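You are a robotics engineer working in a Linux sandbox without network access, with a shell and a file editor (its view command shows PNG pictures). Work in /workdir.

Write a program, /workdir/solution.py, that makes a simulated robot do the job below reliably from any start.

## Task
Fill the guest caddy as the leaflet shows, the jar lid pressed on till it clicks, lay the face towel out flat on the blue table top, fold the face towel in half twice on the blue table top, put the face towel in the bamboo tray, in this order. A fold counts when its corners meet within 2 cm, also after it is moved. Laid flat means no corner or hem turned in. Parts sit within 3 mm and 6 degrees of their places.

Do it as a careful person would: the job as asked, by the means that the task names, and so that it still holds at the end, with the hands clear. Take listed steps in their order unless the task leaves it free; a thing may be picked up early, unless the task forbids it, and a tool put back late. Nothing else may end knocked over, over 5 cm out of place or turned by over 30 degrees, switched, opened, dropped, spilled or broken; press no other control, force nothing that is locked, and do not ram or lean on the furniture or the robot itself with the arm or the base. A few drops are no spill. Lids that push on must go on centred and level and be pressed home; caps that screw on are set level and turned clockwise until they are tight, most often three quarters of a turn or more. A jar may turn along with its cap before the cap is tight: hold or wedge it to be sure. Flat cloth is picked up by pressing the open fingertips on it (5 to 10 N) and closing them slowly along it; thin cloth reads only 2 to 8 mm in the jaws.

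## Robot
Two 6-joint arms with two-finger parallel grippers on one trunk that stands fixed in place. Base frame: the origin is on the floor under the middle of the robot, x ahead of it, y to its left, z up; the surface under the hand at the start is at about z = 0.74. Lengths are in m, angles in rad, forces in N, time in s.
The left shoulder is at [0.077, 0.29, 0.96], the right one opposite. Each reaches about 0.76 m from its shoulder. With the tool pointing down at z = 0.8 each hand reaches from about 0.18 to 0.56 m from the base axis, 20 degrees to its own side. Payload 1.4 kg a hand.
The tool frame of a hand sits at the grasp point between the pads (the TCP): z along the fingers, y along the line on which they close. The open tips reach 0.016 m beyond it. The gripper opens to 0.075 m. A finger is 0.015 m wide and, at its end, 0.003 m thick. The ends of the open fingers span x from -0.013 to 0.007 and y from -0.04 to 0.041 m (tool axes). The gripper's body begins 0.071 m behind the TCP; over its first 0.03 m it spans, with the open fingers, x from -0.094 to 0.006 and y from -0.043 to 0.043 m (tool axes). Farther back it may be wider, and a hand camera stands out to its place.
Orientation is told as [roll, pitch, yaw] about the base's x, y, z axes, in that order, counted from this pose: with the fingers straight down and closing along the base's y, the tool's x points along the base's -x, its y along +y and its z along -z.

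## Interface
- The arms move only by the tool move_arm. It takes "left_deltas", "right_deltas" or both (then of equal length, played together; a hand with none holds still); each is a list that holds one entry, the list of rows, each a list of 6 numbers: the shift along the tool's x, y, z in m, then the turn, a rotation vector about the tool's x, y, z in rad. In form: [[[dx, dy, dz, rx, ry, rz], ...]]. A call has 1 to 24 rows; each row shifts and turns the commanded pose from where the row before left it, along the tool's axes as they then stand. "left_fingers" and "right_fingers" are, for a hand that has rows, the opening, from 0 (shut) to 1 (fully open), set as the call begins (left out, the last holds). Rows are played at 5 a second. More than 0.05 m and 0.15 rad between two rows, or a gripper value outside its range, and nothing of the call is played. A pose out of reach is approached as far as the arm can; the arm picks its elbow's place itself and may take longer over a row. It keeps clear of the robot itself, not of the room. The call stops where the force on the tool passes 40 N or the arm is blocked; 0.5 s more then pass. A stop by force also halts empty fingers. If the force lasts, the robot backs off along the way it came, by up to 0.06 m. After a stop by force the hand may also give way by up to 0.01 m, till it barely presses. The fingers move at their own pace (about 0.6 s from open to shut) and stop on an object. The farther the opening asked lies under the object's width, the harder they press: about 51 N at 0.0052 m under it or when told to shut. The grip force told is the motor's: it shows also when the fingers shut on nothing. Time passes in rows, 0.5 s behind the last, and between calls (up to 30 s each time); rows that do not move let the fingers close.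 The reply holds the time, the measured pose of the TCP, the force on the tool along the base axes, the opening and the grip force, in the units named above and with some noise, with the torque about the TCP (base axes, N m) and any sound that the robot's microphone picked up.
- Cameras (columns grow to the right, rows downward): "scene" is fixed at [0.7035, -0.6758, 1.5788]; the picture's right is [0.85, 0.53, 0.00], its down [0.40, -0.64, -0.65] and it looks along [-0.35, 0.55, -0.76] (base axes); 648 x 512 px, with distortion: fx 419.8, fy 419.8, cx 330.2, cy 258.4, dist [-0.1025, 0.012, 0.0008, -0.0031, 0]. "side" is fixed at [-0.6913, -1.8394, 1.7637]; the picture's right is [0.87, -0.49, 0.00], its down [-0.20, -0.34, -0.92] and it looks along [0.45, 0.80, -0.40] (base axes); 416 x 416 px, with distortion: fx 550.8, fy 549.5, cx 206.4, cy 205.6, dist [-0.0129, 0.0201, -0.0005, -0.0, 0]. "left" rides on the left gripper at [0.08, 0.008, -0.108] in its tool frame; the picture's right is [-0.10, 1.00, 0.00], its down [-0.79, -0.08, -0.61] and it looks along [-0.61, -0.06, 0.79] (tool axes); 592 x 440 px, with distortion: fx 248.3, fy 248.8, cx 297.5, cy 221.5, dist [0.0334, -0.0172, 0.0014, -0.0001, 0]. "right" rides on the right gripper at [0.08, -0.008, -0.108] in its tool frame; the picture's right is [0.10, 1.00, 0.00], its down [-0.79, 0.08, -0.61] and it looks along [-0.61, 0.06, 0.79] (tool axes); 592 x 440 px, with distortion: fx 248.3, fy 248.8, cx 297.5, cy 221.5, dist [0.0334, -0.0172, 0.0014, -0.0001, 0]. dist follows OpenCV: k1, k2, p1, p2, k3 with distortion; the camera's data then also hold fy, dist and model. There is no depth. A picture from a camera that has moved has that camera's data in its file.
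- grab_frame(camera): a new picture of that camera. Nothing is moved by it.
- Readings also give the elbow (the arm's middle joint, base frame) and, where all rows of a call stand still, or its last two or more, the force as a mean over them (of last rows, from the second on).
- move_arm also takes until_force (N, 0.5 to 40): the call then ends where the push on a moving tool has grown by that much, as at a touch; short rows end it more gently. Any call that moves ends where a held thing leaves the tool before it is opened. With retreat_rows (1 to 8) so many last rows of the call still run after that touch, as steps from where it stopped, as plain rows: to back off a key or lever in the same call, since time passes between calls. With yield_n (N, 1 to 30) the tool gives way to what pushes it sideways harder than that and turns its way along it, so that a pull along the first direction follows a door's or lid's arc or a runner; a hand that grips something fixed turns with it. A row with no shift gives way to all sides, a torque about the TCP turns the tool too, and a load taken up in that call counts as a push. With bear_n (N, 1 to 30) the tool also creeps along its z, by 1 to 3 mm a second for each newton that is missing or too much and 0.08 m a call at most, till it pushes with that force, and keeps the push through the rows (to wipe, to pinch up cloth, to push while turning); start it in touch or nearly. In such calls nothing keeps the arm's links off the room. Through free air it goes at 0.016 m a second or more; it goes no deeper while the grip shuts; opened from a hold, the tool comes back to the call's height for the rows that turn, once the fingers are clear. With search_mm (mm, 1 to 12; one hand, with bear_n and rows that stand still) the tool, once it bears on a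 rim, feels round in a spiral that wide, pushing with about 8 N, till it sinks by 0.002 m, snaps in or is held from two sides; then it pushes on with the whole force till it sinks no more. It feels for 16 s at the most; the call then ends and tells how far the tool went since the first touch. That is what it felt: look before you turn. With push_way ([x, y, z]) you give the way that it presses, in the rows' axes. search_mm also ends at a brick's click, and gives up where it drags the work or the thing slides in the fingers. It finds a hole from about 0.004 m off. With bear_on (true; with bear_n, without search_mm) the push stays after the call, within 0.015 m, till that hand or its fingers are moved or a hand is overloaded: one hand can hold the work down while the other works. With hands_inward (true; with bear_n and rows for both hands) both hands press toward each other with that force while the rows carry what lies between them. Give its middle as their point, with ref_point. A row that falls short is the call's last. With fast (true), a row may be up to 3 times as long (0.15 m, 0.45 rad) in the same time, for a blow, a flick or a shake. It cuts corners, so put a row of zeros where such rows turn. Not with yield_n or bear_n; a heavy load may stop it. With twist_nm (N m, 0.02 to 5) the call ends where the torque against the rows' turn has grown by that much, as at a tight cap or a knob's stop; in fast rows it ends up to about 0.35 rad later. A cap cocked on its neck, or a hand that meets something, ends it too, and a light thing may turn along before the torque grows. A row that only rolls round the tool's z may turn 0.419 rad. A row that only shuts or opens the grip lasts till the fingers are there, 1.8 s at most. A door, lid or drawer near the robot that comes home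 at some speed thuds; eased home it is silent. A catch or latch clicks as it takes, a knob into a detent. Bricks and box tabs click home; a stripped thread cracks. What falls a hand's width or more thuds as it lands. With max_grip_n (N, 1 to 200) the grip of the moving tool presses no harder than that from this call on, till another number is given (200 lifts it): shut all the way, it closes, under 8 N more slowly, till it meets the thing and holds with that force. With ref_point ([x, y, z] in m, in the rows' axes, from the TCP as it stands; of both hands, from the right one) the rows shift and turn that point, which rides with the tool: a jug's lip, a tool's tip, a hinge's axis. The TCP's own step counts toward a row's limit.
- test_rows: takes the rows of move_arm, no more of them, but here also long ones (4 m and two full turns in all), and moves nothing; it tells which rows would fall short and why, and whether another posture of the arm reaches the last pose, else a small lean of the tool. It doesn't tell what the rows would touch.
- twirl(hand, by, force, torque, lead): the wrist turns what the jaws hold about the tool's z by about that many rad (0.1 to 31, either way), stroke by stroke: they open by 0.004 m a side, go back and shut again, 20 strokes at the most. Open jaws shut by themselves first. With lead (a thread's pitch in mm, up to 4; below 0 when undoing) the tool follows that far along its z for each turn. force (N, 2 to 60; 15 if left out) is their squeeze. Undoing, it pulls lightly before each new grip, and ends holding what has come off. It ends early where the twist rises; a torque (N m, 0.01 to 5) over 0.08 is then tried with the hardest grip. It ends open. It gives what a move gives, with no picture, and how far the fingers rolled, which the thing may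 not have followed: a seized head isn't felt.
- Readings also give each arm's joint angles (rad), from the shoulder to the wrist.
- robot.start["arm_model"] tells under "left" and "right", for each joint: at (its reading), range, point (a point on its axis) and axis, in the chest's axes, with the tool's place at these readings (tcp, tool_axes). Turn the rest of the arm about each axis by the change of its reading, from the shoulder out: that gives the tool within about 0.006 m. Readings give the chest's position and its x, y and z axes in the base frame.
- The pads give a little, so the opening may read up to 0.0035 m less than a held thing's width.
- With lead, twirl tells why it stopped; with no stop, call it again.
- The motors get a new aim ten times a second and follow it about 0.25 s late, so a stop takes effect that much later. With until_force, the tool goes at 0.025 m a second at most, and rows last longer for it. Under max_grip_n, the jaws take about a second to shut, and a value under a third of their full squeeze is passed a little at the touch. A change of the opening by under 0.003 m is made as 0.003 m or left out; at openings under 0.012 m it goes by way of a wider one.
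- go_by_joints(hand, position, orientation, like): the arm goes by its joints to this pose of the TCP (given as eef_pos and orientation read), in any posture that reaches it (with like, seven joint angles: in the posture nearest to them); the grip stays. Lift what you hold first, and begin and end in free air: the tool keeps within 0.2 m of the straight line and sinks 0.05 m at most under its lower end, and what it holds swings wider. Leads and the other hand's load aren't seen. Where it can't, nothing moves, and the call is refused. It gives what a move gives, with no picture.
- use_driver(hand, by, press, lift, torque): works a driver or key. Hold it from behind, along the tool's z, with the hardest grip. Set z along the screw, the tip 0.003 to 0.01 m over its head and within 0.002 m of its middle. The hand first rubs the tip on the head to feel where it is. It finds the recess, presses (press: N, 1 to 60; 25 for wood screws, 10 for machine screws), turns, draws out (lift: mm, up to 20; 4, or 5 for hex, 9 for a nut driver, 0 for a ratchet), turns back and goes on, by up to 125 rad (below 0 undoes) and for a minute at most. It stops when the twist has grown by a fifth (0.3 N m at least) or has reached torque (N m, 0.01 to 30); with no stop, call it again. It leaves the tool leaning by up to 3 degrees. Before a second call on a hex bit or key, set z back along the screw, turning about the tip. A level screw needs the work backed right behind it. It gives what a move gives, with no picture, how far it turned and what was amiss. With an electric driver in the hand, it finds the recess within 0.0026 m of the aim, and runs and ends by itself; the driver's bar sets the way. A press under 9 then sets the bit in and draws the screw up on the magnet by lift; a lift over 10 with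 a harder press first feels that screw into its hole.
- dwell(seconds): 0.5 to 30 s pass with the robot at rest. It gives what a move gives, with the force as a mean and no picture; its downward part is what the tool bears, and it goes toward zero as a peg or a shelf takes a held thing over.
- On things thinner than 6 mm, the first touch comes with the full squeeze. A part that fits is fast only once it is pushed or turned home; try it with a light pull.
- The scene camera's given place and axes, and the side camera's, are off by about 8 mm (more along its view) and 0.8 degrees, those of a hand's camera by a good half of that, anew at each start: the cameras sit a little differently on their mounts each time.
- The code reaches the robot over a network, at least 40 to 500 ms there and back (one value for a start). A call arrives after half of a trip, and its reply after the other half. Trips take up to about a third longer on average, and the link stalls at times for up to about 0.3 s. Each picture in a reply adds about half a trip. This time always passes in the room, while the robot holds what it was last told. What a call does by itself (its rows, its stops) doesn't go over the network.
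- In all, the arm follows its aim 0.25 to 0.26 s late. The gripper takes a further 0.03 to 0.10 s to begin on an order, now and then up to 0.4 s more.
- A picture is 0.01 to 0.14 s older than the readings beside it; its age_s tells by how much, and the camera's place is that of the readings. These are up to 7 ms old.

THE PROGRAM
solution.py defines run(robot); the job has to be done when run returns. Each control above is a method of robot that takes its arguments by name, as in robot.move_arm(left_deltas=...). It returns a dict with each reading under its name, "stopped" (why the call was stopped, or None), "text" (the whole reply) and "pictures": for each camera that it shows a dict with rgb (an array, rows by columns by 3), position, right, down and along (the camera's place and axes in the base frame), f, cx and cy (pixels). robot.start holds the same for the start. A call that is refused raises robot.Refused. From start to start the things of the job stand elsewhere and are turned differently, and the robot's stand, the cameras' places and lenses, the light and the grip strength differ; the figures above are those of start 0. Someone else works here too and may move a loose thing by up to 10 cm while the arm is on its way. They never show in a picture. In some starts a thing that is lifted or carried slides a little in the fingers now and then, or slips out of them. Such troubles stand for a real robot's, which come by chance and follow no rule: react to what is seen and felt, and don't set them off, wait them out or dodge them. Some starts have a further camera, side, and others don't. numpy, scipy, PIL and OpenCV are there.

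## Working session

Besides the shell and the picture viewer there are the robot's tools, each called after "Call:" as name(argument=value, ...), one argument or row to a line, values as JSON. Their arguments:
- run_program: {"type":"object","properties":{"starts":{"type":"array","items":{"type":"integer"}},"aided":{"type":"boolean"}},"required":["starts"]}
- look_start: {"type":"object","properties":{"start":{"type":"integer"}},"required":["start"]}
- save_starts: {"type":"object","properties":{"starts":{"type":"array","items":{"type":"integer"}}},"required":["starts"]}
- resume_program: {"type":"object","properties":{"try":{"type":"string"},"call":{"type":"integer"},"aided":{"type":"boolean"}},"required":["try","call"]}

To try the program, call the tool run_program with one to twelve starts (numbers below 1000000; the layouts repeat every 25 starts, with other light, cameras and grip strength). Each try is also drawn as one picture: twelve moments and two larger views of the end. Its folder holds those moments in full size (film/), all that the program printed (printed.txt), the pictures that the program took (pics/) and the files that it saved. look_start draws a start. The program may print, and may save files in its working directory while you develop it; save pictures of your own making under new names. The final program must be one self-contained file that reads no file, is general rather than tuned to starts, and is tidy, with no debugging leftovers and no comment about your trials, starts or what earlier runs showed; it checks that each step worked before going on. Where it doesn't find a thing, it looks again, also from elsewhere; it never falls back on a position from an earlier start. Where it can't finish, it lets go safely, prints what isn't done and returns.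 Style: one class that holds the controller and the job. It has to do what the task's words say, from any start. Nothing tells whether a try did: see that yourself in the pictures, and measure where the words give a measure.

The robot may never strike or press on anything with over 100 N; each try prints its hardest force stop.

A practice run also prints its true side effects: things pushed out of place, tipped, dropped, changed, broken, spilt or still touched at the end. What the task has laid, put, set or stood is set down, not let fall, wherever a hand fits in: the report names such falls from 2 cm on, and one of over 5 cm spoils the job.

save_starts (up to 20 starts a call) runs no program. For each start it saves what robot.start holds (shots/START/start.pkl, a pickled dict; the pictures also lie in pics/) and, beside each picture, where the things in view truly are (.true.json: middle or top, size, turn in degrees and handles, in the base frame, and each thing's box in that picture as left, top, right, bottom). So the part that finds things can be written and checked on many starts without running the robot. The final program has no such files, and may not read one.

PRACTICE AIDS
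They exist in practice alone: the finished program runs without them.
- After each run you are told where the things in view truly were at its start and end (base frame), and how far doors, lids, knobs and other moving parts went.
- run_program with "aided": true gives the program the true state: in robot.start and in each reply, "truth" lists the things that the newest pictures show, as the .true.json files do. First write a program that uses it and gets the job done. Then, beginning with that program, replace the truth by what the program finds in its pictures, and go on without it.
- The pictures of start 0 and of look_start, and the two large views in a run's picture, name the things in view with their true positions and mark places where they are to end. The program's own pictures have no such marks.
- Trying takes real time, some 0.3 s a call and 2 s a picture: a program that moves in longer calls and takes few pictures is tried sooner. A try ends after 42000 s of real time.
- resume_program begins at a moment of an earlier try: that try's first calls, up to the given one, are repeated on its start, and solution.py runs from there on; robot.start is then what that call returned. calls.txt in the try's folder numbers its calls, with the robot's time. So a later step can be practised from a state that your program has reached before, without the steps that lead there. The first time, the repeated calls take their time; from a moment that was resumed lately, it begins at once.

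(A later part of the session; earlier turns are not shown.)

```bash
cd /workdir && sed -n 2300,2345p solution.py; grep -n "\.put\b\|\"put\"" solution.py | head; grep -n "def edges_at" -A12 solution.py
```

```text
        its ends the other way round, the towel is turned over."""
        plans = []
        for over in (0, 1):
            options = {hand: [] for hand in HANDS}
            for hand, end, goal in zip(HANDS, np.roll(hem.ends, over), corners_of(square)):
                for twist, cost in TWISTS.items():
                    take = self.take_spot(hand, end, twist + over * np.pi / 2)
                    put = take and (self.curled_spot(hand, goal) if over and twist == 0.8
                                    else self.put_spot(hand, goal, twist))
                    if put:
                        cost *= max(1.0, end.turn / 1.6)
                        options[hand].append(Record(take=take, put=put,
                                                    cost=cost + take.cost + put.cost + 0.3 * over))
            plans.append(self.pair(options))
        return min(filter(None, plans), key=plan_cost, default=None)

    def best_lay(self, found, square):
        """The plan for the hem that is the surest and the easiest to take; or None."""
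        best = (4.0, None)
        for hem in found[:6]:
            plan = hem.doubt < best[0] - 0.2 and self.plan_lay(hem, square)
            if plan and hem.doubt + 0.4 * plan_cost(plan) < best[0]:
                best = hem.doubt + 0.4 * plan_cost(plan), plan
        return best[1]

    def lay(self, plan, square):
        """Lifts the towel by a hem till it hangs, and draws it out on the table towards the robot."""
        takes, puts = ({hand: getattr(plan[hand], end) for hand in HANDS} for end in ("take", "put"))
        ahead = unit(square[3] - square[0])
        lengths = {hand: (square[3] - puts[hand].tip[:2]) @ ahead for hand in HANDS}
        self.pinch(takes)
        shift = (self.safely_on_table(square, HANDS) - square)[0]

        def over(hand, far, height):
            return at(puts[hand].tip[:2] + shift + far * ahead, TABLE + height)

        beyond = next((far for far in np.arange(DRAG + 0.025, -0.03, -0.01) if all(
            norm((over(hand, lengths[hand] + far, 0.0) - self.arms[hand].points[0])[:2]) < 0.695
            for hand in HANDS)), -0.03)
        lines = swung([self.tip(hand) for hand in HANDS], [over(hand, 0.12, 0.0) for hand in HANDS],
                      (0.0, 0.3, 0.65, 1.0))
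        tops = {hand: np.array([(self.bearing(hand, over(hand, 0.3, 0.0)) + 2 * put.attitude[0]) / 3,
                                0.0, 0.0]) for hand, put in puts.items()}
        self.carry({hand: [*map(at, line, TABLE + np.array([0.06, 0.11, 0.15, 0.19])),
                           over(hand, 0.2, 0.33), over(hand, lengths[hand] + beyond, 0.31)]
                    for hand, line in zip(HANDS, lines)}, tops, 0.025, rest=6)
2289:            takes, puts = ([getattr(plan[hand], end) for hand in HANDS] for end in ("take", "put"))
2327:        takes, puts = ({hand: getattr(plan[hand], end) for hand in HANDS} for end in ("take", "put"))
573:    def edges_at(here, turned, span):
574-        if len(SHAPES[name].edges) and span <= 3:
575-            return [(*bright_edges(view, name, here, turned), None)]
576-        return [(*outline(view, name, here, turned), mask)]
577-
578-    return fit_edges(view, edges_at, p, axes, spread, (7, 4, 3, 2, 2), hidden, start)
579-
580-
581-def fit_closely(view, name, p, axes, spread, hidden, shifts=(0.0,)):
582-    """The best fit of a part in a near view, begun at these shifts along the tool's x."""
583-    fits = []
584-    for shift in shifts:
585-        start = Record(p=p + shift * view.tool[:, 0], axes=axes)
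--
601:    def edges_at(here, turned, span):
602-        points = where @ turned.T + here
603-        along = project(view, points + 1e-4 * ways @ turned.T) - project(view, points)
604-        return [(points, turned_left(unit(along)), mask)]
605-
606-    return fit_edges(view, edges_at, tcp, axes, spread, (22, 14, 8, 4, 3, 2, 2),
607-                     np.zeros_like(view.dark))
608-
609-
610-# ---------------------------------------------------------------------------- cloth
611-
612-TOWEL = 0.295           # length of a hem
613-CLOTH = TABLE + 0.004   # level of a single layer
```

```bash
cd /workdir && sed -i 's/^LOOKS = 195 /LOOKS = 180 /' src/35_cloth.py && grep -n "^LOOKS\|^LENIENT" src/35_cloth.py && dev/build.sh && rm -rf dev/src_089 && cp -r src dev/src_089 && cp solution.py dev/solution_089.py && python - <<'E'
import ast,sys
src=open('/workdir/solution.py').read()
t=ast.parse(src)
print([n.name for n in t.body if isinstance(n,ast.ClassDef)])
import re
print(re.findall(r'open\(|pickle|imread|imwrite|truth|np\.save',src))
E
python -m pyflakes solution.py 2>&1 | head
```

```text
16:LOOKS = 180             # how often the towel is looked at before the job is given up
17:LENIENT = 55            # in so many last looks, less and less neatness is asked for
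2628 solution.py
['Trouble', 'GuestCaddyJob']
[]
python3.13: No module named pyflakes
```

Call:
run_program(
  starts=[869,870,871,872,873,874,875,876,877,878,879,880],
  aided=false,
)

```text
start 869: the program ran to its end; ended at 9551 s after 4237 calls; force stops 0; side effects: none; picture: runs/091_start869/film.png
truly, at the start (base frame, m): tooth mug middle [0.393, 0.108, 0.782], turned -100.0 degrees; balm jar middle [0.497, -0.1, 0.767], turned -79.0 degrees; soap dish middle [0.46, 0.018, 0.753], turned -122.0 degrees; lotion bottle middle [0.432, -0.077, 0.784], turned 73.0 degrees; guest soap middle [0.36, 0.19, 0.751], turned 4.0 degrees; jar lid middle [0.371, 0.323, 0.747], turned 70.0 degrees; face towel middle [0.562, -0.273, 0.76], its own corners [[0.584, -0.156, 0.743], [0.615, -0.299, 0.743], [0.628, -0.35, 0.747], [0.421, -0.234, 0.747]], 34% lying open; blue table top top [0.68, -0.17, 0.74], turned -90.0 degrees; bamboo tray top [0.505, -0.52, 0.745], turned -90.0 degrees; bamboo tray middle [0.505, -0.52, 0.751], turned -90.0 degrees
truly, at the end (base frame, m): tooth mug middle [0.58, 0.234, 0.79], turned -110.0 degrees; balm jar middle [0.58, 0.174, 0.775], turned -73.0 degrees; soap dish middle [0.58, 0.109, 0.761], turned -91.0 degrees; lotion bottle middle [0.579, 0.046, 0.792], turned 81.0 degrees; guest soap middle [0.578, 0.108, 0.775], turned 89.0 degrees; jar lid middle [0.58, 0.174, 0.802], turned 64.0 degrees; face towel middle [0.464, -0.193, 0.747], its own corners [[0.573, -0.213, 0.743], [0.556, -0.108, 0.743], [0.334, -0.24, 0.743], [0.414, -0.384, 0.743]], 73% lying open; blue table top top [0.68, -0.17, 0.74], turned -90.0 degrees; bamboo tray top [0.505, -0.52, 0.745], turned -90.0 degrees; bamboo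 tray middle [0.505, -0.52, 0.751], turned -90.0 degrees
Caddy: the dish does not go into its seat
The towel is laid flat.
Towel: the towel is pleated between the fingers
The towel is laid flat.
The towel is folded once.
The towel is not neatly folded twice, so it is spread out again.
The towel is laid flat.
Towel: missed the towel
Towel: missed the towel
Towel: missed the towel
The towel is laid flat.
The towel is folded once.
The towel is not neatly folded twice, so it is spread out again.
The towel is laid flat.
The towel is folded once.
The towel is not neatly folded twice, so it is spread out again.
The towel is laid flat.
The towel is not neatly folded once, so it is spread out again.
Towel: the towel is not where it was seen
The towel is laid flat.
Towel: missed the towel
The towel is laid flat.
Towel: the towel is pleated between the fingers
The towel is laid flat.
The towel is not neatly folded once, so it is spread out again.
Towel: the towel is not where it was seen
The towel is laid flat.
The towel is not neatly folded once, so it is spread out again.
The towel is laid flat.
The towel is folded once.
The towel is not neatly folded twice, so it is spread out again.
Towel: the towel is not where it was seen
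Towel: the towel is not where it was seen
The towel is laid flat.
Towel: the right hand cannot reach [ 0.289 -0.364  0.821]
The towel is laid flat.
The towel is not neatly folded once, so it is spread out again.
Towel: the towel is not where it was seen
The towel is laid flat.
Towel: missed the towel
The towel is laid flat.
The towel is folded once.
The towel is folded twice.
The towel is not neatly in the tray, so it is spread out again.
The towel is laid flat.
Towel: stopped in row 15 (left hand): the held thing left the tool; the commanded pose is now the measured one
Towel: left hand out of reach, approached as far as the arm can
Towel: stopped in row 16 (right hand): the held thing left the tool; the commanded pose is now the measured one
Giving up: the towel is not folded and in the tray.  Not done: fold the towel and put it in the tray

start 870: the program ran to its end; ended at 3251 s after 1271 calls; force stops 0; side effects: none; picture: runs/091_start870/film.png
truly, at the start (base frame, m): tooth mug middle [0.396, 0.48, 0.782], turned 78.0 degrees; balm jar middle [0.297, 0.269, 0.767], turned -46.0 degrees; soap dish middle [0.277, 0.061, 0.753], turned 148.0 degrees; lotion bottle middle [0.303, 0.159, 0.784], turned -59.0 degrees; guest soap middle [0.235, 0.339, 0.751], turned 100.0 degrees; jar lid middle [0.274, 0.459, 0.747], turned -105.0 degrees; face towel middle [0.35, -0.113, 0.761], its own corners [[0.384, 0.002, 0.743], [0.405, -0.148, 0.743], [0.409, -0.201, 0.747], [0.215, -0.067, 0.746]], 34% lying open; blue table top top [0.53, -0.02, 0.74], turned -90.0 degrees; bamboo tray top [0.355, -0.37, 0.745], turned -90.0 degrees; guest caddy middle [0.43, 0.29, 0.751], turned -90.0 degrees; leaflet middle [0.721, 0.281, 0.873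], turned -87.0 degrees; bamboo tray middle [0.355, -0.37, 0.751], turned -90.0 degrees
truly, at the end (base frame, m): tooth mug middle [0.43, 0.383, 0.79], turned 29.0 degrees; balm jar middle [0.429, 0.324, 0.775], turned -68.0 degrees; soap dish middle [0.429, 0.259, 0.761], turned 90.0 degrees; lotion bottle middle [0.43, 0.196, 0.792], turned -48.0 degrees; guest soap middle [0.43, 0.258, 0.775], turned 90.0 degrees; jar lid middle [0.429, 0.324, 0.802], turned -172.0 degrees; face towel middle [0.363, -0.374, 0.757], its own corners [[0.299, -0.438, 0.766], [0.285, -0.439, 0.764], [0.285, -0.433, 0.752], [0.297, -0.424, 0.748]], 28% lying open; blue table top top [0.53, -0.02, 0.74], turned -90.0 degrees; bamboo tray top [0.355, -0.37, 0.745], turned -90.0 degrees; bamboo tray middle [0.355, -0.37, 0.751], turned -90.0 degrees; guest caddy middle [0.43, 0.29, 0.751], turned -90.0 degrees
Towel: the towel is not where it was seen
The towel is laid flat.
The towel is folded once.
The towel is folded twice.
The towel is not neatly in the tray, so it is spread out again.
The towel is laid flat.
Towel: missed the towel
The towel is laid flat.
The towel is not neatly folded once, so it is spread out again.
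The towel is laid flat.
The towel is folded once.
The towel is folded twice.
The towel is not neatly in the tray, so it is spread out again.
The towel is laid flat.
The towel is folded once.
The towel is not neatly folded twice, so it is spread out again.
Towel: the towel is too close to the tray's rim
The towel is laid flat.
Towel: the towel is pleated between the fingers
The towel is laid flat.
The towel is folded once.
The towel is not neatly folded twice, so it is spread out again.
The towel is laid flat.
The towel is folded once.
The towel is folded twice.
The towel is in the tray.
The job is done.

start 871: the program ran to its end; ended at 535 s after 297 calls; force stops 0; side effects: none; picture: runs/091_start871/film.png
truly, at the start (base frame, m): tooth mug middle [0.511, 0.531, 0.782], turned 90.0 degrees; balm jar middle [0.339, 0.154, 0.767], turned 143.0 degrees; soap dish middle [0.304, 0.44, 0.753], turned -97.0 degrees; lotion bottle middle [0.411, 0.191, 0.784], turned 170.0 degrees; guest soap middle [0.421, 0.357, 0.751], turned 25.0 degrees; jar lid middle [0.389, 0.559, 0.747], turned 137.0 degrees; face towel middle [0.568, -0.045, 0.761], its own corners [[0.639, 0.045, 0.743], [0.598, -0.09, 0.742], [0.585, -0.15, 0.747], [0.461, 0.056, 0.749]], 34% lying open; blue table top top [0.63, 0.03, 0.74], turned -90.0 degrees; bamboo tray top [0.455, -0.32, 0.745], turned -90.0 degrees; guest caddy middle [0.53, 0.34, 0.751], turned -90.0 degrees; bamboo tray middle [0.455, -0.32, 0.751], turned -90.0 degrees
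truly, at the end (base frame, m): tooth mug middle [0.53, 0.433, 0.79], turned 137.0 degrees; balm jar middle [0.53, 0.374, 0.775], turned -173.0 degrees; soap dish middle [0.529, 0.309, 0.761], turned -90.0 degrees; lotion bottle middle [0.531, 0.246, 0.792], turned 169.0 degrees; guest soap middle [0.53, 0.308, 0.775], turned 91.0 degrees; jar lid middle [0.53, 0.374, 0.802], turned 131.0 degrees; face towel middle [0.464, -0.311, 0.757], its own corners [[0.391, -0.377, 0.757], [0.392, -0.371, 0.752], [0.395, -0.365, 0.748], [0.405, -0.379, 0.768]], 27% lying open; blue table top top [0.63, 0.03, 0.74], turned -90.0 degrees; bamboo tray top [0.455, -0.32, 0.745], turned -90.0 degrees; bamboo tray middle [0.455, -0.32, 0.751], turned -90.0 degrees; guest caddy middle [0.53, 0.34, 0.751], turned -90.0 degrees
Caddy: stopped in row 6 (left hand): the held thing left the tool; the commanded pose is now the measured one
Caddy: stopped in row 7 (left hand): the held thing left the tool; the commanded pose is now the measured one
The towel is laid flat.
The towel is folded once.
The towel is folded twice.
The towel is in the tray.
The job is done.

start 872: the program ran to its end; ended at 5749 s after 2505 calls; force stops 0; side effects: none; picture: runs/091_start872/film.png
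truly, at the start (base frame, m): tooth mug middle [0.509, 0.397, 0.782], turned -148.0 degrees; balm jar middle [0.465, 0.228, 0.767], turned -82.0 degrees; soap dish middle [0.382, 0.166, 0.753], turned -118.0 degrees; lotion bottle middle [0.409, -0.053, 0.784], turned -62.0 degrees; guest soap middle [0.451, 0.303, 0.751], turned -56.0 degrees; jar lid middle [0.359, 0.295, 0.747], turned 161.0 degrees; face towel middle [0.512, -0.163, 0.761], its own corners [[0.564, -0.047, 0.743], [0.557, -0.204, 0.743], [0.56, -0.257, 0.744], [0.383, -0.108, 0.749]], 33% lying open; blue table top top [0.68, -0.12, 0.74], turned -90.0 degrees; bamboo tray top [0.505, -0.47, 0.745], turned -90.0 degrees
truly, at the end (base frame, m): tooth mug middle [0.58, 0.284, 0.79], turned 175.0 degrees; balm jar middle [0.58, 0.224, 0.775], turned -80.0 degrees; soap dish middle [0.579, 0.159, 0.761], turned -90.0 degrees; lotion bottle middle [0.58, 0.096, 0.792], turned -49.0 degrees; guest soap middle [0.58, 0.159, 0.775], turned -91.0 degrees; jar lid middle [0.58, 0.224, 0.802], turned 153.0 degrees; face towel middle [0.513, -0.479, 0.757], its own corners [[0.43, -0.539, 0.759], [0.442, -0.542, 0.77], [0.448, -0.536, 0.748], [0.438, -0.539, 0.755]], 28% lying open; blue table top top [0.68, -0.12, 0.74], turned -90.0 degrees; bamboo tray top [0.505, -0.471, 0.745], turned -89.0 degrees; bamboo tray middle [0.505, -0.471, 0.751], turned -89.0 degrees; guest caddy middle [0.58, 0.19, 0.751], turned -90.0 degrees
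The towel is laid flat.
The towel is folded once.
The towel is not neatly folded twice, so it is spread out again.
Towel: missed the towel
The towel is laid flat.
The towel is folded once.
The towel is not neatly folded twice, so it is spread out again.
Towel: the towel is not where it was seen
The towel is laid flat.
The towel is folded once.
The towel is not neatly folded twice, so it is spread out again.
The towel is laid flat.
The towel is folded once.
The towel is folded twice.
The towel is not neatly in the tray, so it is spread out again.
The towel is laid flat.
The towel is not neatly folded once, so it is spread out again.
The towel is laid flat.
The towel is folded once.
The towel is folded twice.
The towel is not neatly in the tray, so it is spread out again.
Towel: the right hand cannot reach [ 0.453 -0.531  0.815]
Towel: the left hand cannot reach [ 0.538 -0.156  0.797]
The towel is laid flat.
The towel is folded once.
The towel is folded twice.
The towel is not neatly in the tray, so it is spread out again.
Towel: the towel is not where it was seen
The towel is laid flat.
The towel is folded once.
The towel is folded twice.
The towel is not neatly in the tray, so it is spread out again.
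Towel: the towel is not where it was seen
The towel is laid flat.
The towel is folded once.
The towel is not neatly folded twice, so it is spread out again.
The towel is laid flat.
The towel is folded once.
The towel is folded twice.
The towel is in the tray.
The job is done.

start 873: the program ran to its end; ended at 1803 s after 802 calls; force stops 0; side effects: none; picture: runs/091_start873/film.png
truly, at the start (base frame, m): tooth mug middle [0.376, 0.398, 0.782], turned -104.0 degrees; balm jar middle [0.207, 0.099, 0.767], turned 23.0 degrees; soap dish middle [0.405, -0.006, 0.753], turned -135.0 degrees; lotion bottle middle [0.281, 0.302, 0.784], turned -114.0 degrees; guest soap middle [0.31, 0.192, 0.751], turned 73.0 degrees; jar lid middle [0.282, 0.04, 0.747], turned -13.0 degrees; face towel middle [0.404, -0.139, 0.761], its own corners [[0.449, -0.019, 0.743], [0.454, -0.175, 0.743], [0.46, -0.23, 0.745], [0.272, -0.093, 0.749]], 34% lying open; blue table top top [0.53, -0.12, 0.74], turned -90.0 degrees; bamboo tray top [0.355, -0.47, 0.745], turned -90.0 degrees; guest caddy middle [0.43, 0.19, 0.751], turned -90.0 degrees; bamboo tray middle [0.355, -0.47, 0.751], turned -90.0 degrees
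truly, at the end (base frame, m): tooth mug middle [0.429, 0.283, 0.79], turned -146.0 degrees; balm jar middle [0.43, 0.224, 0.775], turned 98.0 degrees; soap dish middle [0.429, 0.159, 0.761], turned -90.0 degrees; lotion bottle middle [0.429, 0.096, 0.792], turned -131.0 degrees; guest soap middle [0.431, 0.158, 0.775], turned 90.0 degrees; jar lid middle [0.43, 0.224, 0.802], turned 15.0 degrees; face towel middle [0.356, -0.464, 0.757], its own corners [[0.292, -0.539, 0.754], [0.287, -0.538, 0.765], [0.301, -0.536, 0.77], [0.297, -0.528, 0.748]], 27% lying open; blue table top top [0.53, -0.12, 0.74], turned -90.0 degrees; bamboo tray top [0.355, -0.47, 0.745], turned -90.0 degrees; bamboo tray middle [0.355, -0.47, 0.751], turned -90.0 degrees; guest caddy middle [0.43, 0.19, 0.751], turned -90.0 degrees
The towel is laid flat.
Towel: missed the towel
The towel is laid flat.
The towel is folded once.
The towel is not neatly folded twice, so it is spread out again.
The towel is laid flat.
The towel is folded once.
The towel is folded twice.
The towel is not neatly in the tray, so it is spread out again.
The towel is laid flat.
The towel is folded once.
The towel is folded twice.
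The towel is in the tray.
The job is done.

start 874: the program ran to its end; ended at 8585 s after 3603 calls; force stops 0; side effects: none; picture: runs/091_start874/film.png
truly, at the start (base frame, m): tooth mug middle [0.432, 0.335, 0.782], turned -23.0 degrees; balm jar middle [0.434, -0.021, 0.767], turned 84.0 degrees; soap dish middle [0.46, 0.108, 0.753], turned -26.0 degrees; lotion bottle middle [0.368, -0.064, 0.784], turned -61.0 degrees; guest soap middle [0.43, 0.415, 0.751], turned 65.0 degrees; jar lid middle [0.456, 0.208, 0.747], turned -147.0 degrees; face towel middle [0.57, -0.198, 0.762], its own corners [[0.581, -0.083, 0.743], [0.625, -0.224, 0.743], [0.641, -0.279, 0.748], [0.435, -0.16, 0.748]], 34% lying open; blue table top top [0.68, -0.12, 0.74], turned -90.0 degrees; bamboo tray top [0.505, -0.47, 0.745], turned -90.0 degrees; guest caddy middle [0.58, 0.19, 0.751], turned -90.0 degrees
truly, at the end (base frame, m): tooth mug middle [0.581, 0.284, 0.79], turned -53.0 degrees; balm jar middle [0.581, 0.223, 0.775], turned 71.0 degrees; soap dish middle [0.58, 0.159, 0.761], turned -90.0 degrees; lotion bottle middle [0.58, 0.097, 0.792], turned -43.0 degrees; guest soap middle [0.58, 0.158, 0.775], turned 90.0 degrees; jar lid middle [0.581, 0.223, 0.802], turned -155.0 degrees; face towel middle [0.519, -0.474, 0.757], its own corners [[0.46, -0.541, 0.765], [0.441, -0.547, 0.756], [0.451, -0.545, 0.751], [0.463, -0.534, 0.748]], 27% lying open; blue table top top [0.68, -0.12, 0.74], turned -90.0 degrees; bamboo tray top [0.508, -0.481, 0.745], turned -86.0 degrees; bamboo tray middle [0.508, -0.481, 0.751], turned -86.0 degrees; guest caddy middle [0.58, 0.19, 0.751], turned -90.0 degrees
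The towel is laid flat.
The towel is folded once.
The towel is not neatly folded twice, so it is spread out again.
The towel is laid flat.
The towel is folded once.
The towel is not neatly folded twice, so it is spread out again.
The towel is laid flat.
The towel is folded once.
The towel is not neatly folded twice, so it is spread out again.
Towel: stopped in row 13 (left hand): the held thing left the tool; the commanded pose is now the measured one
Towel: the towel is not where it was seen
Towel: missed the towel
The towel is laid flat.
The towel is folded once.
The towel is folded twice.
The towel is not neatly in the tray, so it is spread out again.
Towel: the right hand cannot reach [ 0.577 -0.252  0.8  ]
The towel is laid flat.
The towel is not neatly folded once, so it is spread out again.
Towel: missed the towel
Towel: missed the towel
The towel is laid flat.
The towel is folded once.
The towel is folded twice.
The towel is not neatly in the tray, so it is spread out again.
Towel: the right hand cannot reach [ 0.672 -0.08   0.797]
The towel is laid flat.
Towel: missed the towel
The towel is laid flat.
The towel is folded once.
The towel is not neatly folded twice, so it is spread out again.
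The towel is laid flat.
The towel is folded once.
The towel is folded twice.
The towel is not neatly in the tray, so it is spread out again.
Towel: the left hand cannot reach [ 0.582 -0.074  0.797]
Towel: the left hand cannot reach [ 0.583 -0.075  0.797]
Towel: the left hand cannot reach [ 0.548 -0.125  0.798]
The towel is laid flat.
Towel: stopped in row 17 (right hand): the held thing left the tool; the commanded pose is now the measured one
The towel is laid flat.
The towel is folded once.
The towel is not neatly folded twice, so it is spread out again.
Towel: stopped in row 8 (right hand): the held thing left the tool; the commanded pose is now the measured one
The towel is laid flat.
Towel: missed the towel
The towel is laid flat.
The towel is folded once.
The towel is folded twice.
The towel is in the tray.
The job is done.

start 875: the program ran to its end; ended at 733 s after 355 calls; force stops 0; side effects: none; picture: runs/091_start875/film.png
truly, at the start (base frame, m): tooth mug middle [0.365, 0.333, 0.782], turned 165.0 degrees; balm jar middle [0.416, 0.023, 0.767], turned 94.0 degrees; soap dish middle [0.3, 0.161, 0.753], turned 81.0 degrees; lotion bottle middle [0.306, 0.26, 0.784], turned -132.0 degrees; guest soap middle [0.311, 0.464, 0.751], turned 69.0 degrees; jar lid middle [0.263, 0.393, 0.747], turned -100.0 degrees; face towel middle [0.434, -0.104, 0.761], its own corners [[0.502, -0.007, 0.743], [0.468, -0.151, 0.743], [0.455, -0.204, 0.745], [0.321, -0.012, 0.748]], 33% lying open; blue table top top [0.58, -0.07, 0.74], turned -90.0 degrees; bamboo tray top [0.405, -0.42, 0.745], turned -90.0 degrees; guest caddy middle [0.48, 0.24, 0.751], turned -90.0 degrees; bamboo tray middle [0.405, -0.42, 0.751], turned -90.0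 degrees; leaflet middle [0.69, 0.199, 0.873], turned -92.0 degrees
truly, at the end (base frame, m): tooth mug middle [0.48, 0.333, 0.79], turned 118.0 degrees; balm jar middle [0.48, 0.274, 0.775], turned 83.0 degrees; soap dish middle [0.479, 0.209, 0.761], turned 90.0 degrees; lotion bottle middle [0.48, 0.146, 0.792], turned -132.0 degrees; guest soap middle [0.479, 0.209, 0.775], turned 90.0 degrees; jar lid middle [0.48, 0.274, 0.802], turned -152.0 degrees; face towel middle [0.411, -0.414, 0.757], its own corners [[0.353, -0.483, 0.771], [0.35, -0.475, 0.748], [0.347, -0.483, 0.751], [0.339, -0.482, 0.765]], 26% lying open; blue table top top [0.58, -0.07, 0.74], turned -90.0 degrees; bamboo tray top [0.405, -0.42, 0.745], turned -90.0 degrees; bamboo tray middle [0.405, -0.42, 0.751], turned -90.0 degrees; guest caddy middle [0.48, 0.24, 0.751], turned -90.0 degrees
The towel is laid flat.
The towel is not neatly folded once, so it is spread out again.
The towel is laid flat.
The towel is folded once.
The towel is folded twice.
The towel is in the tray.
The job is done.

start 876: the program ran to its end; ended at 775 s after 364 calls; force stops 0; side effects: none; picture: runs/091_start876/film.png
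truly, at the start (base frame, m): tooth mug middle [0.414, 0.314, 0.782], turned -97.0 degrees; balm jar middle [0.3, 0.327, 0.767], turned -106.0 degrees; soap dish middle [0.385, 0.088, 0.753], turned -152.0 degrees; lotion bottle middle [0.445, 0.168, 0.784], turned -90.0 degrees; guest soap middle [0.39, 0.394, 0.751], turned -112.0 degrees; jar lid middle [0.341, 0.194, 0.747], turned -49.0 degrees; face towel middle [0.512, -0.199, 0.762], its own corners [[0.58, -0.107, 0.743], [0.553, -0.245, 0.743], [0.546, -0.296, 0.744], [0.394, -0.121, 0.749]], 31% lying open; blue table top top [0.63, -0.12, 0.74], turned -90.0 degrees; bamboo tray top [0.455, -0.47, 0.745], turned -90.0 degrees; guest caddy middle [0.53, 0.19, 0.751], turned -90.0 degrees
truly, at the end (base frame, m): tooth mug middle [0.529, 0.284, 0.79], turned -137.0 degrees; balm jar middle [0.53, 0.224, 0.775], turned -115.0 degrees; soap dish middle [0.529, 0.159, 0.761], turned -90.0 degrees; lotion bottle middle [0.53, 0.095, 0.792], turned -93.0 degrees; guest soap middle [0.531, 0.158, 0.775], turned -94.0 degrees; jar lid middle [0.53, 0.224, 0.802], turned -48.0 degrees; face towel middle [0.456, -0.463, 0.757], its own corners [[0.397, -0.535, 0.753], [0.4, -0.528, 0.748], [0.401, -0.536, 0.772], [0.388, -0.54, 0.755]], 28% lying open; blue table top top [0.63, -0.12, 0.74], turned -90.0 degrees; bamboo tray top [0.455, -0.47, 0.745], turned -90.0 degrees; bamboo tray middle [0.455, -0.47, 0.751], turned -90.0 degrees; guest caddy middle [0.53, 0.19, 0.751], turned -90.0 degrees
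Caddy: the soap is not right in its seat
The towel is laid flat.
The towel is folded once.
The towel is folded twice.
The towel is in the tray.
The job is done.

start 877: the program ran to its end; ended at 795 s after 394 calls; force stops 0; side effects: none; picture: runs/091_start877/film.png
truly, at the start (base frame, m): tooth mug middle [0.492, 0.484, 0.782], turned -43.0 degrees; balm jar middle [0.349, 0.382, 0.767], turned -73.0 degrees; soap dish middle [0.384, 0.295, 0.753], turned 149.0 degrees; lotion bottle middle [0.488, 0.018, 0.784], turned -7.0 degrees; guest soap middle [0.346, 0.171, 0.751], turned 63.0 degrees; jar lid middle [0.356, 0.457, 0.747], turned -54.0 degrees; face towel middle [0.47, -0.12, 0.761], its own corners [[0.51, -0.006, 0.743], [0.52, -0.154, 0.743], [0.529, -0.207, 0.745], [0.334, -0.073, 0.748]], 34% lying open; blue table top top [0.63, -0.02, 0.74], turned -90.0 degrees; bamboo tray top [0.455, -0.37, 0.745], turned -90.0 degrees; guest caddy middle [0.53, 0.29, 0.751], turned -90.0 degrees; bamboo tray middle [0.455, -0.37, 0.751], turned -90.0 degrees
truly, at the end (base frame, m): tooth mug middle [0.53, 0.384, 0.79], turned -10.0 degrees; balm jar middle [0.53, 0.323, 0.775], turned -97.0 degrees; soap dish middle [0.529, 0.258, 0.761], turned 90.0 degrees; lotion bottle middle [0.53, 0.197, 0.792], turned 14.0 degrees; guest soap middle [0.53, 0.26, 0.775], turned 91.0 degrees; jar lid middle [0.53, 0.323, 0.802], turned -69.0 degrees; face towel middle [0.457, -0.369, 0.757], its own corners [[0.392, -0.439, 0.751], [0.39, -0.442, 0.756], [0.4, -0.444, 0.766], [0.396, -0.428, 0.748]], 27% lying open; blue table top top [0.63, -0.02, 0.74], turned -90.0 degrees; bamboo tray top [0.455, -0.37, 0.745], turned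 -90.0 degrees; bamboo tray middle [0.455, -0.37, 0.751], turned -90.0 degrees; guest caddy middle [0.53, 0.29, 0.751], turned -90.0 degrees
The towel is laid flat.
The towel is folded once.
The towel is not neatly folded twice, so it is spread out again.
The towel is laid flat.
The towel is folded once.
The towel is folded twice.
The towel is in the tray.
The job is done.

start 878: the program ran to its end; ended at 1932 s after 862 calls; force stops 0; side effects: none; picture: runs/091_start878/film.png
truly, at the start (base frame, m): tooth mug middle [0.283, 0.421, 0.782], turned 94.0 degrees; balm jar middle [0.324, 0.348, 0.767], turned 14.0 degrees; soap dish middle [0.31, 0.159, 0.753], turned -7.0 degrees; lotion bottle middle [0.242, 0.086, 0.784], turned -118.0 degrees; guest soap middle [0.23, 0.29, 0.751], turned 10.0 degrees; jar lid middle [0.292, 0.515, 0.747], turned 51.0 degrees; face towel middle [0.388, 0.011, 0.76], its own corners [[0.429, 0.119, 0.743], [0.445, -0.023, 0.743], [0.453, -0.076, 0.749], [0.249, 0.05, 0.748]], 35% lying open; blue table top top [0.53, 0.03, 0.74], turned -90.0 degrees; bamboo tray top [0.355, -0.32, 0.745], turned -90.0 degrees; guest caddy middle [0.43, 0.34, 0.751], turned -90.0 degrees; leaflet middle [0.617, 0.28, 0.873], turned -95.0 degrees; bamboo tray middle [0.355, -0.32, 0.751], turned -90.0 degrees
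truly, at the end (base frame, m): tooth mug middle [0.429, 0.433, 0.79], turned 131.0 degrees; balm jar middle [0.429, 0.373, 0.775], turned 3.0 degrees; soap dish middle [0.429, 0.309, 0.761], turned -89.0 degrees; lotion bottle middle [0.429, 0.245, 0.792], turned -98.0 degrees; guest soap middle [0.43, 0.308, 0.775], turned 91.0 degrees; jar lid middle [0.429, 0.373, 0.802], turned 31.0 degrees; face towel middle [0.357, -0.313, 0.757], its own corners [[0.302, -0.377, 0.748], [0.297, -0.384, 0.757], [0.288, -0.388, 0.764], [0.307, -0.392, 0.768]], 28% lying open; blue table top top [0.53, 0.03, 0.74], turned -90.0 degrees; bamboo tray top [0.355, -0.32, 0.745], turned -90.0 degrees; bamboo tray middle [0.355, -0.32, 0.751], turned -90.0 degrees; guest caddy middle [0.43, 0.34, 0.751], turned -90.0 degrees; leaflet middle [0.617, 0.28, 0.873], turned -95.0 degrees
Caddy: the bottle is not as it seemed
Caddy: the bottle is not as it seemed
Caddy: the bottle is not as it seemed
Caddy: the bottle is not as it seemed
Caddy: the bottle is not as it seemed
Caddy: the bottle is not as it seemed
Towel: the towel is not where it was seen
The towel is laid flat.
The towel is folded once.
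The towel is not neatly folded twice, so it is spread out again.
The towel is laid flat.
The towel is folded once.
The towel is folded twice.
The towel is in the tray.
The job is done.

start 879: the program ran to its end; ended at 2283 s after 1038 calls; force stops 3, the hardest at 57 N; side effects: none; picture: runs/091_start879/film.png
truly, at the start (base frame, m): tooth mug middle [0.366, 0.548, 0.782], turned -108.0 degrees; balm jar middle [0.291, 0.512, 0.767], turned 6.0 degrees; soap dish middle [0.352, 0.281, 0.753], turned -96.0 degrees; lotion bottle middle [0.353, 0.168, 0.784], turned -121.0 degrees; guest soap middle [0.292, 0.38, 0.751], turned 144.0 degrees; jar lid middle [0.277, 0.073, 0.747], turned -48.0 degrees; face towel middle [0.434, -0.043, 0.761], its own corners [[0.498, 0.061, 0.743], [0.475, -0.089, 0.743], [0.473, -0.144, 0.746], [0.316, 0.031, 0.749]], 33% lying open; blue table top top [0.58, 0.03, 0.74], turned -90.0 degrees; bamboo tray top [0.405, -0.32, 0.745], turned -90.0 degrees; guest caddy middle [0.48, 0.34, 0.751], turned -90.0 degrees; bamboo tray middle [0.405, -0.32, 0.751], turned -90.0 degrees; leaflet middle [0.664, 0.311, 0.873], turned -88.0 degrees
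truly, at the end (base frame, m): tooth mug middle [0.479, 0.434, 0.79], turned -75.0 degrees; balm jar middle [0.48, 0.373, 0.775], turned -38.0 degrees; soap dish middle [0.48, 0.309, 0.761], turned -90.0 degrees; lotion bottle middle [0.481, 0.246, 0.792], turned -116.0 degrees; guest soap middle [0.479, 0.309, 0.775], turned 90.0 degrees; jar lid middle [0.48, 0.373, 0.802], turned -14.0 degrees; face towel middle [0.416, -0.318, 0.758], its own corners [[0.352, -0.39, 0.749], [0.369, -0.395, 0.753], [0.367, -0.392, 0.748], [0.366, -0.394, 0.764]], 27% lying open; blue table top top [0.58, 0.03, 0.74], turned -90.0 degrees; bamboo tray top [0.405, -0.32, 0.745], turned -90.0 degrees; bamboo tray middle [0.405, -0.32, 0.751], turned -90.0 degrees; guest caddy middle [0.48, 0.34, 0.751], turned -90.0 degrees; leaflet middle [0.664, 0.311, 0.873], turned -88.0 degrees
The towel is laid flat.
The towel is folded once.
The towel is not neatly folded twice, so it is spread out again.
The towel is laid flat.
The towel is folded once.
The towel is not neatly folded twice, so it is spread out again.
The towel is laid flat.
The towel is folded once.
The towel is not neatly folded twice, so it is spread out again.
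The towel is laid flat.
The towel is folded once.
The towel is folded twice.
Towel: stopped in row 3 (right hand): the force on the tool passed its limit at 40 N (the readings are from after the stop); the commanded pose is now the measured one
The towel is folded twice.
Towel: stopped in row 3 (right hand): the force on the tool passed its limit at 57 N (the readings are from after the stop); the commanded pose is now the measured one
The towel is not neatly folded twice, so it is spread out again.
Towel: the towel is not where it was seen
The towel is laid flat.
Towel: stopped in row 1 (right hand): the held thing left the tool; the commanded pose is now the measured one
The towel is laid flat.
The towel is folded once.
The towel is folded twice.
The towel is in the tray.
The job is done.

start 880: the program ran to its end; ended at 3596 s after 1628 calls; force stops 0; side effects: none; picture: runs/091_start880/film.png
truly, at the start (base frame, m): tooth mug middle [0.503, 0.474, 0.782], turned 108.0 degrees; balm jar middle [0.438, 0.261, 0.767], turned 117.0 degrees; soap dish middle [0.465, 0.056, 0.753], turned 84.0 degrees; lotion bottle middle [0.424, 0.136, 0.784], turned 97.0 degrees; guest soap middle [0.595, 0.512, 0.751], turned 34.0 degrees; jar lid middle [0.36, 0.222, 0.747], turned -13.0 degrees; face towel middle [0.608, -0.051, 0.761], its own corners [[0.676, 0.053, 0.743], [0.651, -0.097, 0.743], [0.648, -0.15, 0.746], [0.486, 0.02, 0.748]], 33% lying open; blue table top top [0.68, -0.02, 0.74], turned -90.0 degrees; bamboo tray top [0.505, -0.37, 0.745], turned -90.0 degrees; guest caddy middle [0.58, 0.29, 0.751], turned -90.0 degrees; bamboo tray middle [0.505, -0.37, 0.751], turned -90.0 degrees
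truly, at the end (base frame, m): tooth mug middle [0.579, 0.384, 0.79], turned 110.0 degrees; balm jar middle [0.579, 0.324, 0.775], turned 115.0 degrees; soap dish middle [0.579, 0.258, 0.761], turned 90.0 degrees; lotion bottle middle [0.581, 0.196, 0.792], turned 98.0 degrees; guest soap middle [0.579, 0.259, 0.775], turned -90.0 degrees; jar lid middle [0.579, 0.324, 0.802], turned 4.0 degrees; face towel middle [0.499, -0.361, 0.757], its own corners [[0.443, -0.438, 0.752], [0.445, -0.429, 0.748], [0.451, -0.441, 0.767], [0.439, -0.443, 0.756]], 28% lying open; blue table top top [0.68, -0.02, 0.74], turned -90.0 degrees; bamboo tray top [0.505, -0.37, 0.745], turned -90.0 degrees; bamboo tray middle [0.505, -0.37, 0.751], turned -90.0 degrees; guest caddy middle [0.58, 0.29, 0.751], turned -90.0 degrees
The towel is laid flat.
The towel is not neatly folded once, so it is spread out again.
Towel: the towel is not where it was seen
The towel is laid flat.
The towel is folded once.
The towel is not neatly folded twice, so it is spread out again.
The towel is laid flat.
The towel is folded once.
The towel is not neatly folded twice, so it is spread out again.
The towel is laid flat.
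The towel is folded once.
The towel is not neatly folded twice, so it is spread out again.
The towel is laid flat.
The towel is not neatly folded once, so it is spread out again.
The towel is laid flat.
The towel is folded once.
The towel is not neatly folded twice, so it is spread out again.
Towel: the towel is not where it was seen
The towel is laid flat.
The towel is not neatly folded once, so it is spread out again.
The towel is laid flat.
The towel is folded once.
The towel is not neatly folded twice, so it is spread out again.
The towel is laid flat.
The towel is folded once.
The towel is folded twice.
The towel is in the tray.
The job is done.
```

```bash
cd /workdir && cmp solution.py dev/solution_089.py && echo "solution.py is the tested build" && ls runs/091_start874 && python - <<'E'
import numpy as np, itertools
C={870:[[0.299,-0.438,0.766],[0.285,-0.439,0.764],[0.285,-0.433,0.752],[0.297,-0.424,0.748]],
871:[[0.391,-0.377,0.757],[0.392,-0.371,0.752],[0.395,-0.365,0.748],[0.405,-0.379,0.768]],
872:[[0.43,-0.539,0.759],[0.442,-0.542,0.77],[0.448,-0.536,0.748],[0.438,-0.539,0.755]],
873:[[0.292,-0.539,0.754],[0.287,-0.538,0.765],[0.301,-0.536,0.77],[0.297,-0.528,0.748]],
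874:[[0.46,-0.541,0.765],[0.441,-0.547,0.756],[0.451,-0.545,0.751],[0.463,-0.534,0.748]],
875:[[0.353,-0.483,0.771],[0.35,-0.475,0.748],[0.347,-0.483,0.751],[0.339,-0.482,0.765]],
876:[[0.397,-0.535,0.753],[0.4,-0.528,0.748],[0.401,-0.536,0.772],[0.388,-0.54,0.755]],
877:[[0.392,-0.439,0.751],[0.39,-0.442,0.756],[0.4,-0.444,0.766],[0.396,-0.428,0.748]],
878:[[0.302,-0.377,0.748],[0.297,-0.384,0.757],[0.288,-0.388,0.764],[0.307,-0.392,0.768]],
879:[[0.352,-0.39,0.749],[0.369,-0.395,0.753],[0.367,-0.392,0.748],[0.366,-0.394,0.764]],
880:[[0.443,-0.438,0.752],[0.445,-0.429,0.748],[0.451,-0.441,0.767],[0.439,-0.443,0.756]]}
# caddy, mug, jar, dish, bottle, soap, lid (xy), dish turn, soap turn
P={869:[(.58,.14),(.58,.234),(.58,.174),(.58,.109),(.579,.046),(.578,.108),(.58,.174),-91,89],
870:[(.43,.29),(.43,.383),(.429,.324),(.429,.259),(.43,.196),(.43,.258),(.429,.324),90,90],
871:[(.53,.34),(.53,.433),(.53,.374),(.529,.309),(.531,.246),(.53,.308),(.53,.374),-90,91],
872:[(.58,.19),(.58,.284),(.58,.224),(.579,.159),(.58,.096),(.58,.159),(.58,.224),-90,-91],
873:[(.43,.19),(.429,.283),(.43,.224),(.429,.159),(.429,.096),(.431,.158),(.43,.224),-90,90],
874:[(.58,.19),(.581,.284),(.581,.223),(.58,.159),(.58,.097),(.58,.158),(.581,.223),-90,90],
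875:[(.48,.24),(.48,.333),(.48,.274),(.479,.209),(.48,.146),(.479,.209),(.48,.274),90,90],
876:[(.53,.19),(.529,.284),(.53,.224),(.529,.159),(.53,.095),(.531,.158),(.53,.224),-90,-94],
877:[(.53,.29),(.53,.384),(.53,.323),(.529,.258),(.53,.197),(.53,.26),(.53,.323),90,91],
878:[(.43,.34),(.429,.433),(.429,.373),(.429,.309),(.429,.245),(.43,.308),(.429,.373),-89,91],
879:[(.48,.34),(.479,.434),(.48,.373),(.48,.309),(.481,.246),(.479,.309),(.48,.373),-90,90],
880:[(.58,.29),(.579,.384),(.579,.324),(.579,.258),(.581,.196),(.579,.259),(.579,.324),90,-90]}
rel={s:np.array(v[1:7])-v[0] for s,v in P.items()}
seat=np.median(list(rel.values()),0); print("median offsets",seat.round(4).tolist())
for s in P:
    off=np.linalg.norm(rel[s]-seat,axis=1).max()*1e3
    turn=max(abs(abs(t)-90) for t in P[s][7:])
    if s in C:
        c=np.array(C[s]); d=[a-b for a,b in itertools.combinations(c,2)]
        t="corners from above %.1f mm, in 3D %.1f mm"%(max(np.linalg.norm(x[:2]) for x in d)*1e3,max(np.linalg.norm(x) for x in d)*1e3)
    else: t="towel not folded"
    print(s,"parts %.1f mm %d deg;"%(off,turn),t)
E
```

```text
solution.py is the tested build
calls.txt
film
film.png
pics
printed.txt
solution.py
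median offsets [[0.0, 0.094], [0.0, 0.034], [-0.001, -0.031], [0.0, -0.094], [0.0, -0.032], [0.0, 0.034]]
869 parts 2.0 mm 1 deg; towel not folded
870 parts 1.0 mm 0 deg; corners from above 19.2 mm, in 3D 25.0 mm
871 parts 1.0 mm 1 deg; corners from above 17.2 mm, in 3D 26.4 mm
872 parts 1.0 mm 1 deg; corners from above 18.2 mm, in 3D 23.6 mm
873 parts 1.4 mm 0 deg; corners from above 14.1 mm, in 3D 23.7 mm
874 parts 1.4 mm 0 deg; corners from above 25.6 mm, in 3D 26.8 mm
875 parts 1.4 mm 0 deg; corners from above 14.0 mm, in 3D 24.5 mm
876 parts 1.0 mm 4 deg; corners from above 17.0 mm, in 3D 25.3 mm
877 parts 2.0 mm 1 deg; corners from above 16.5 mm, in 3D 24.4 mm
878 parts 1.4 mm 1 deg; corners from above 19.4 mm, in 3D 25.5 mm
879 parts 1.4 mm 0 deg; corners from above 17.7 mm, in 3D 20.9 mm
880 parts 1.4 mm 0 deg; corners from above 15.2 mm, in 3D 23.3 mm
```

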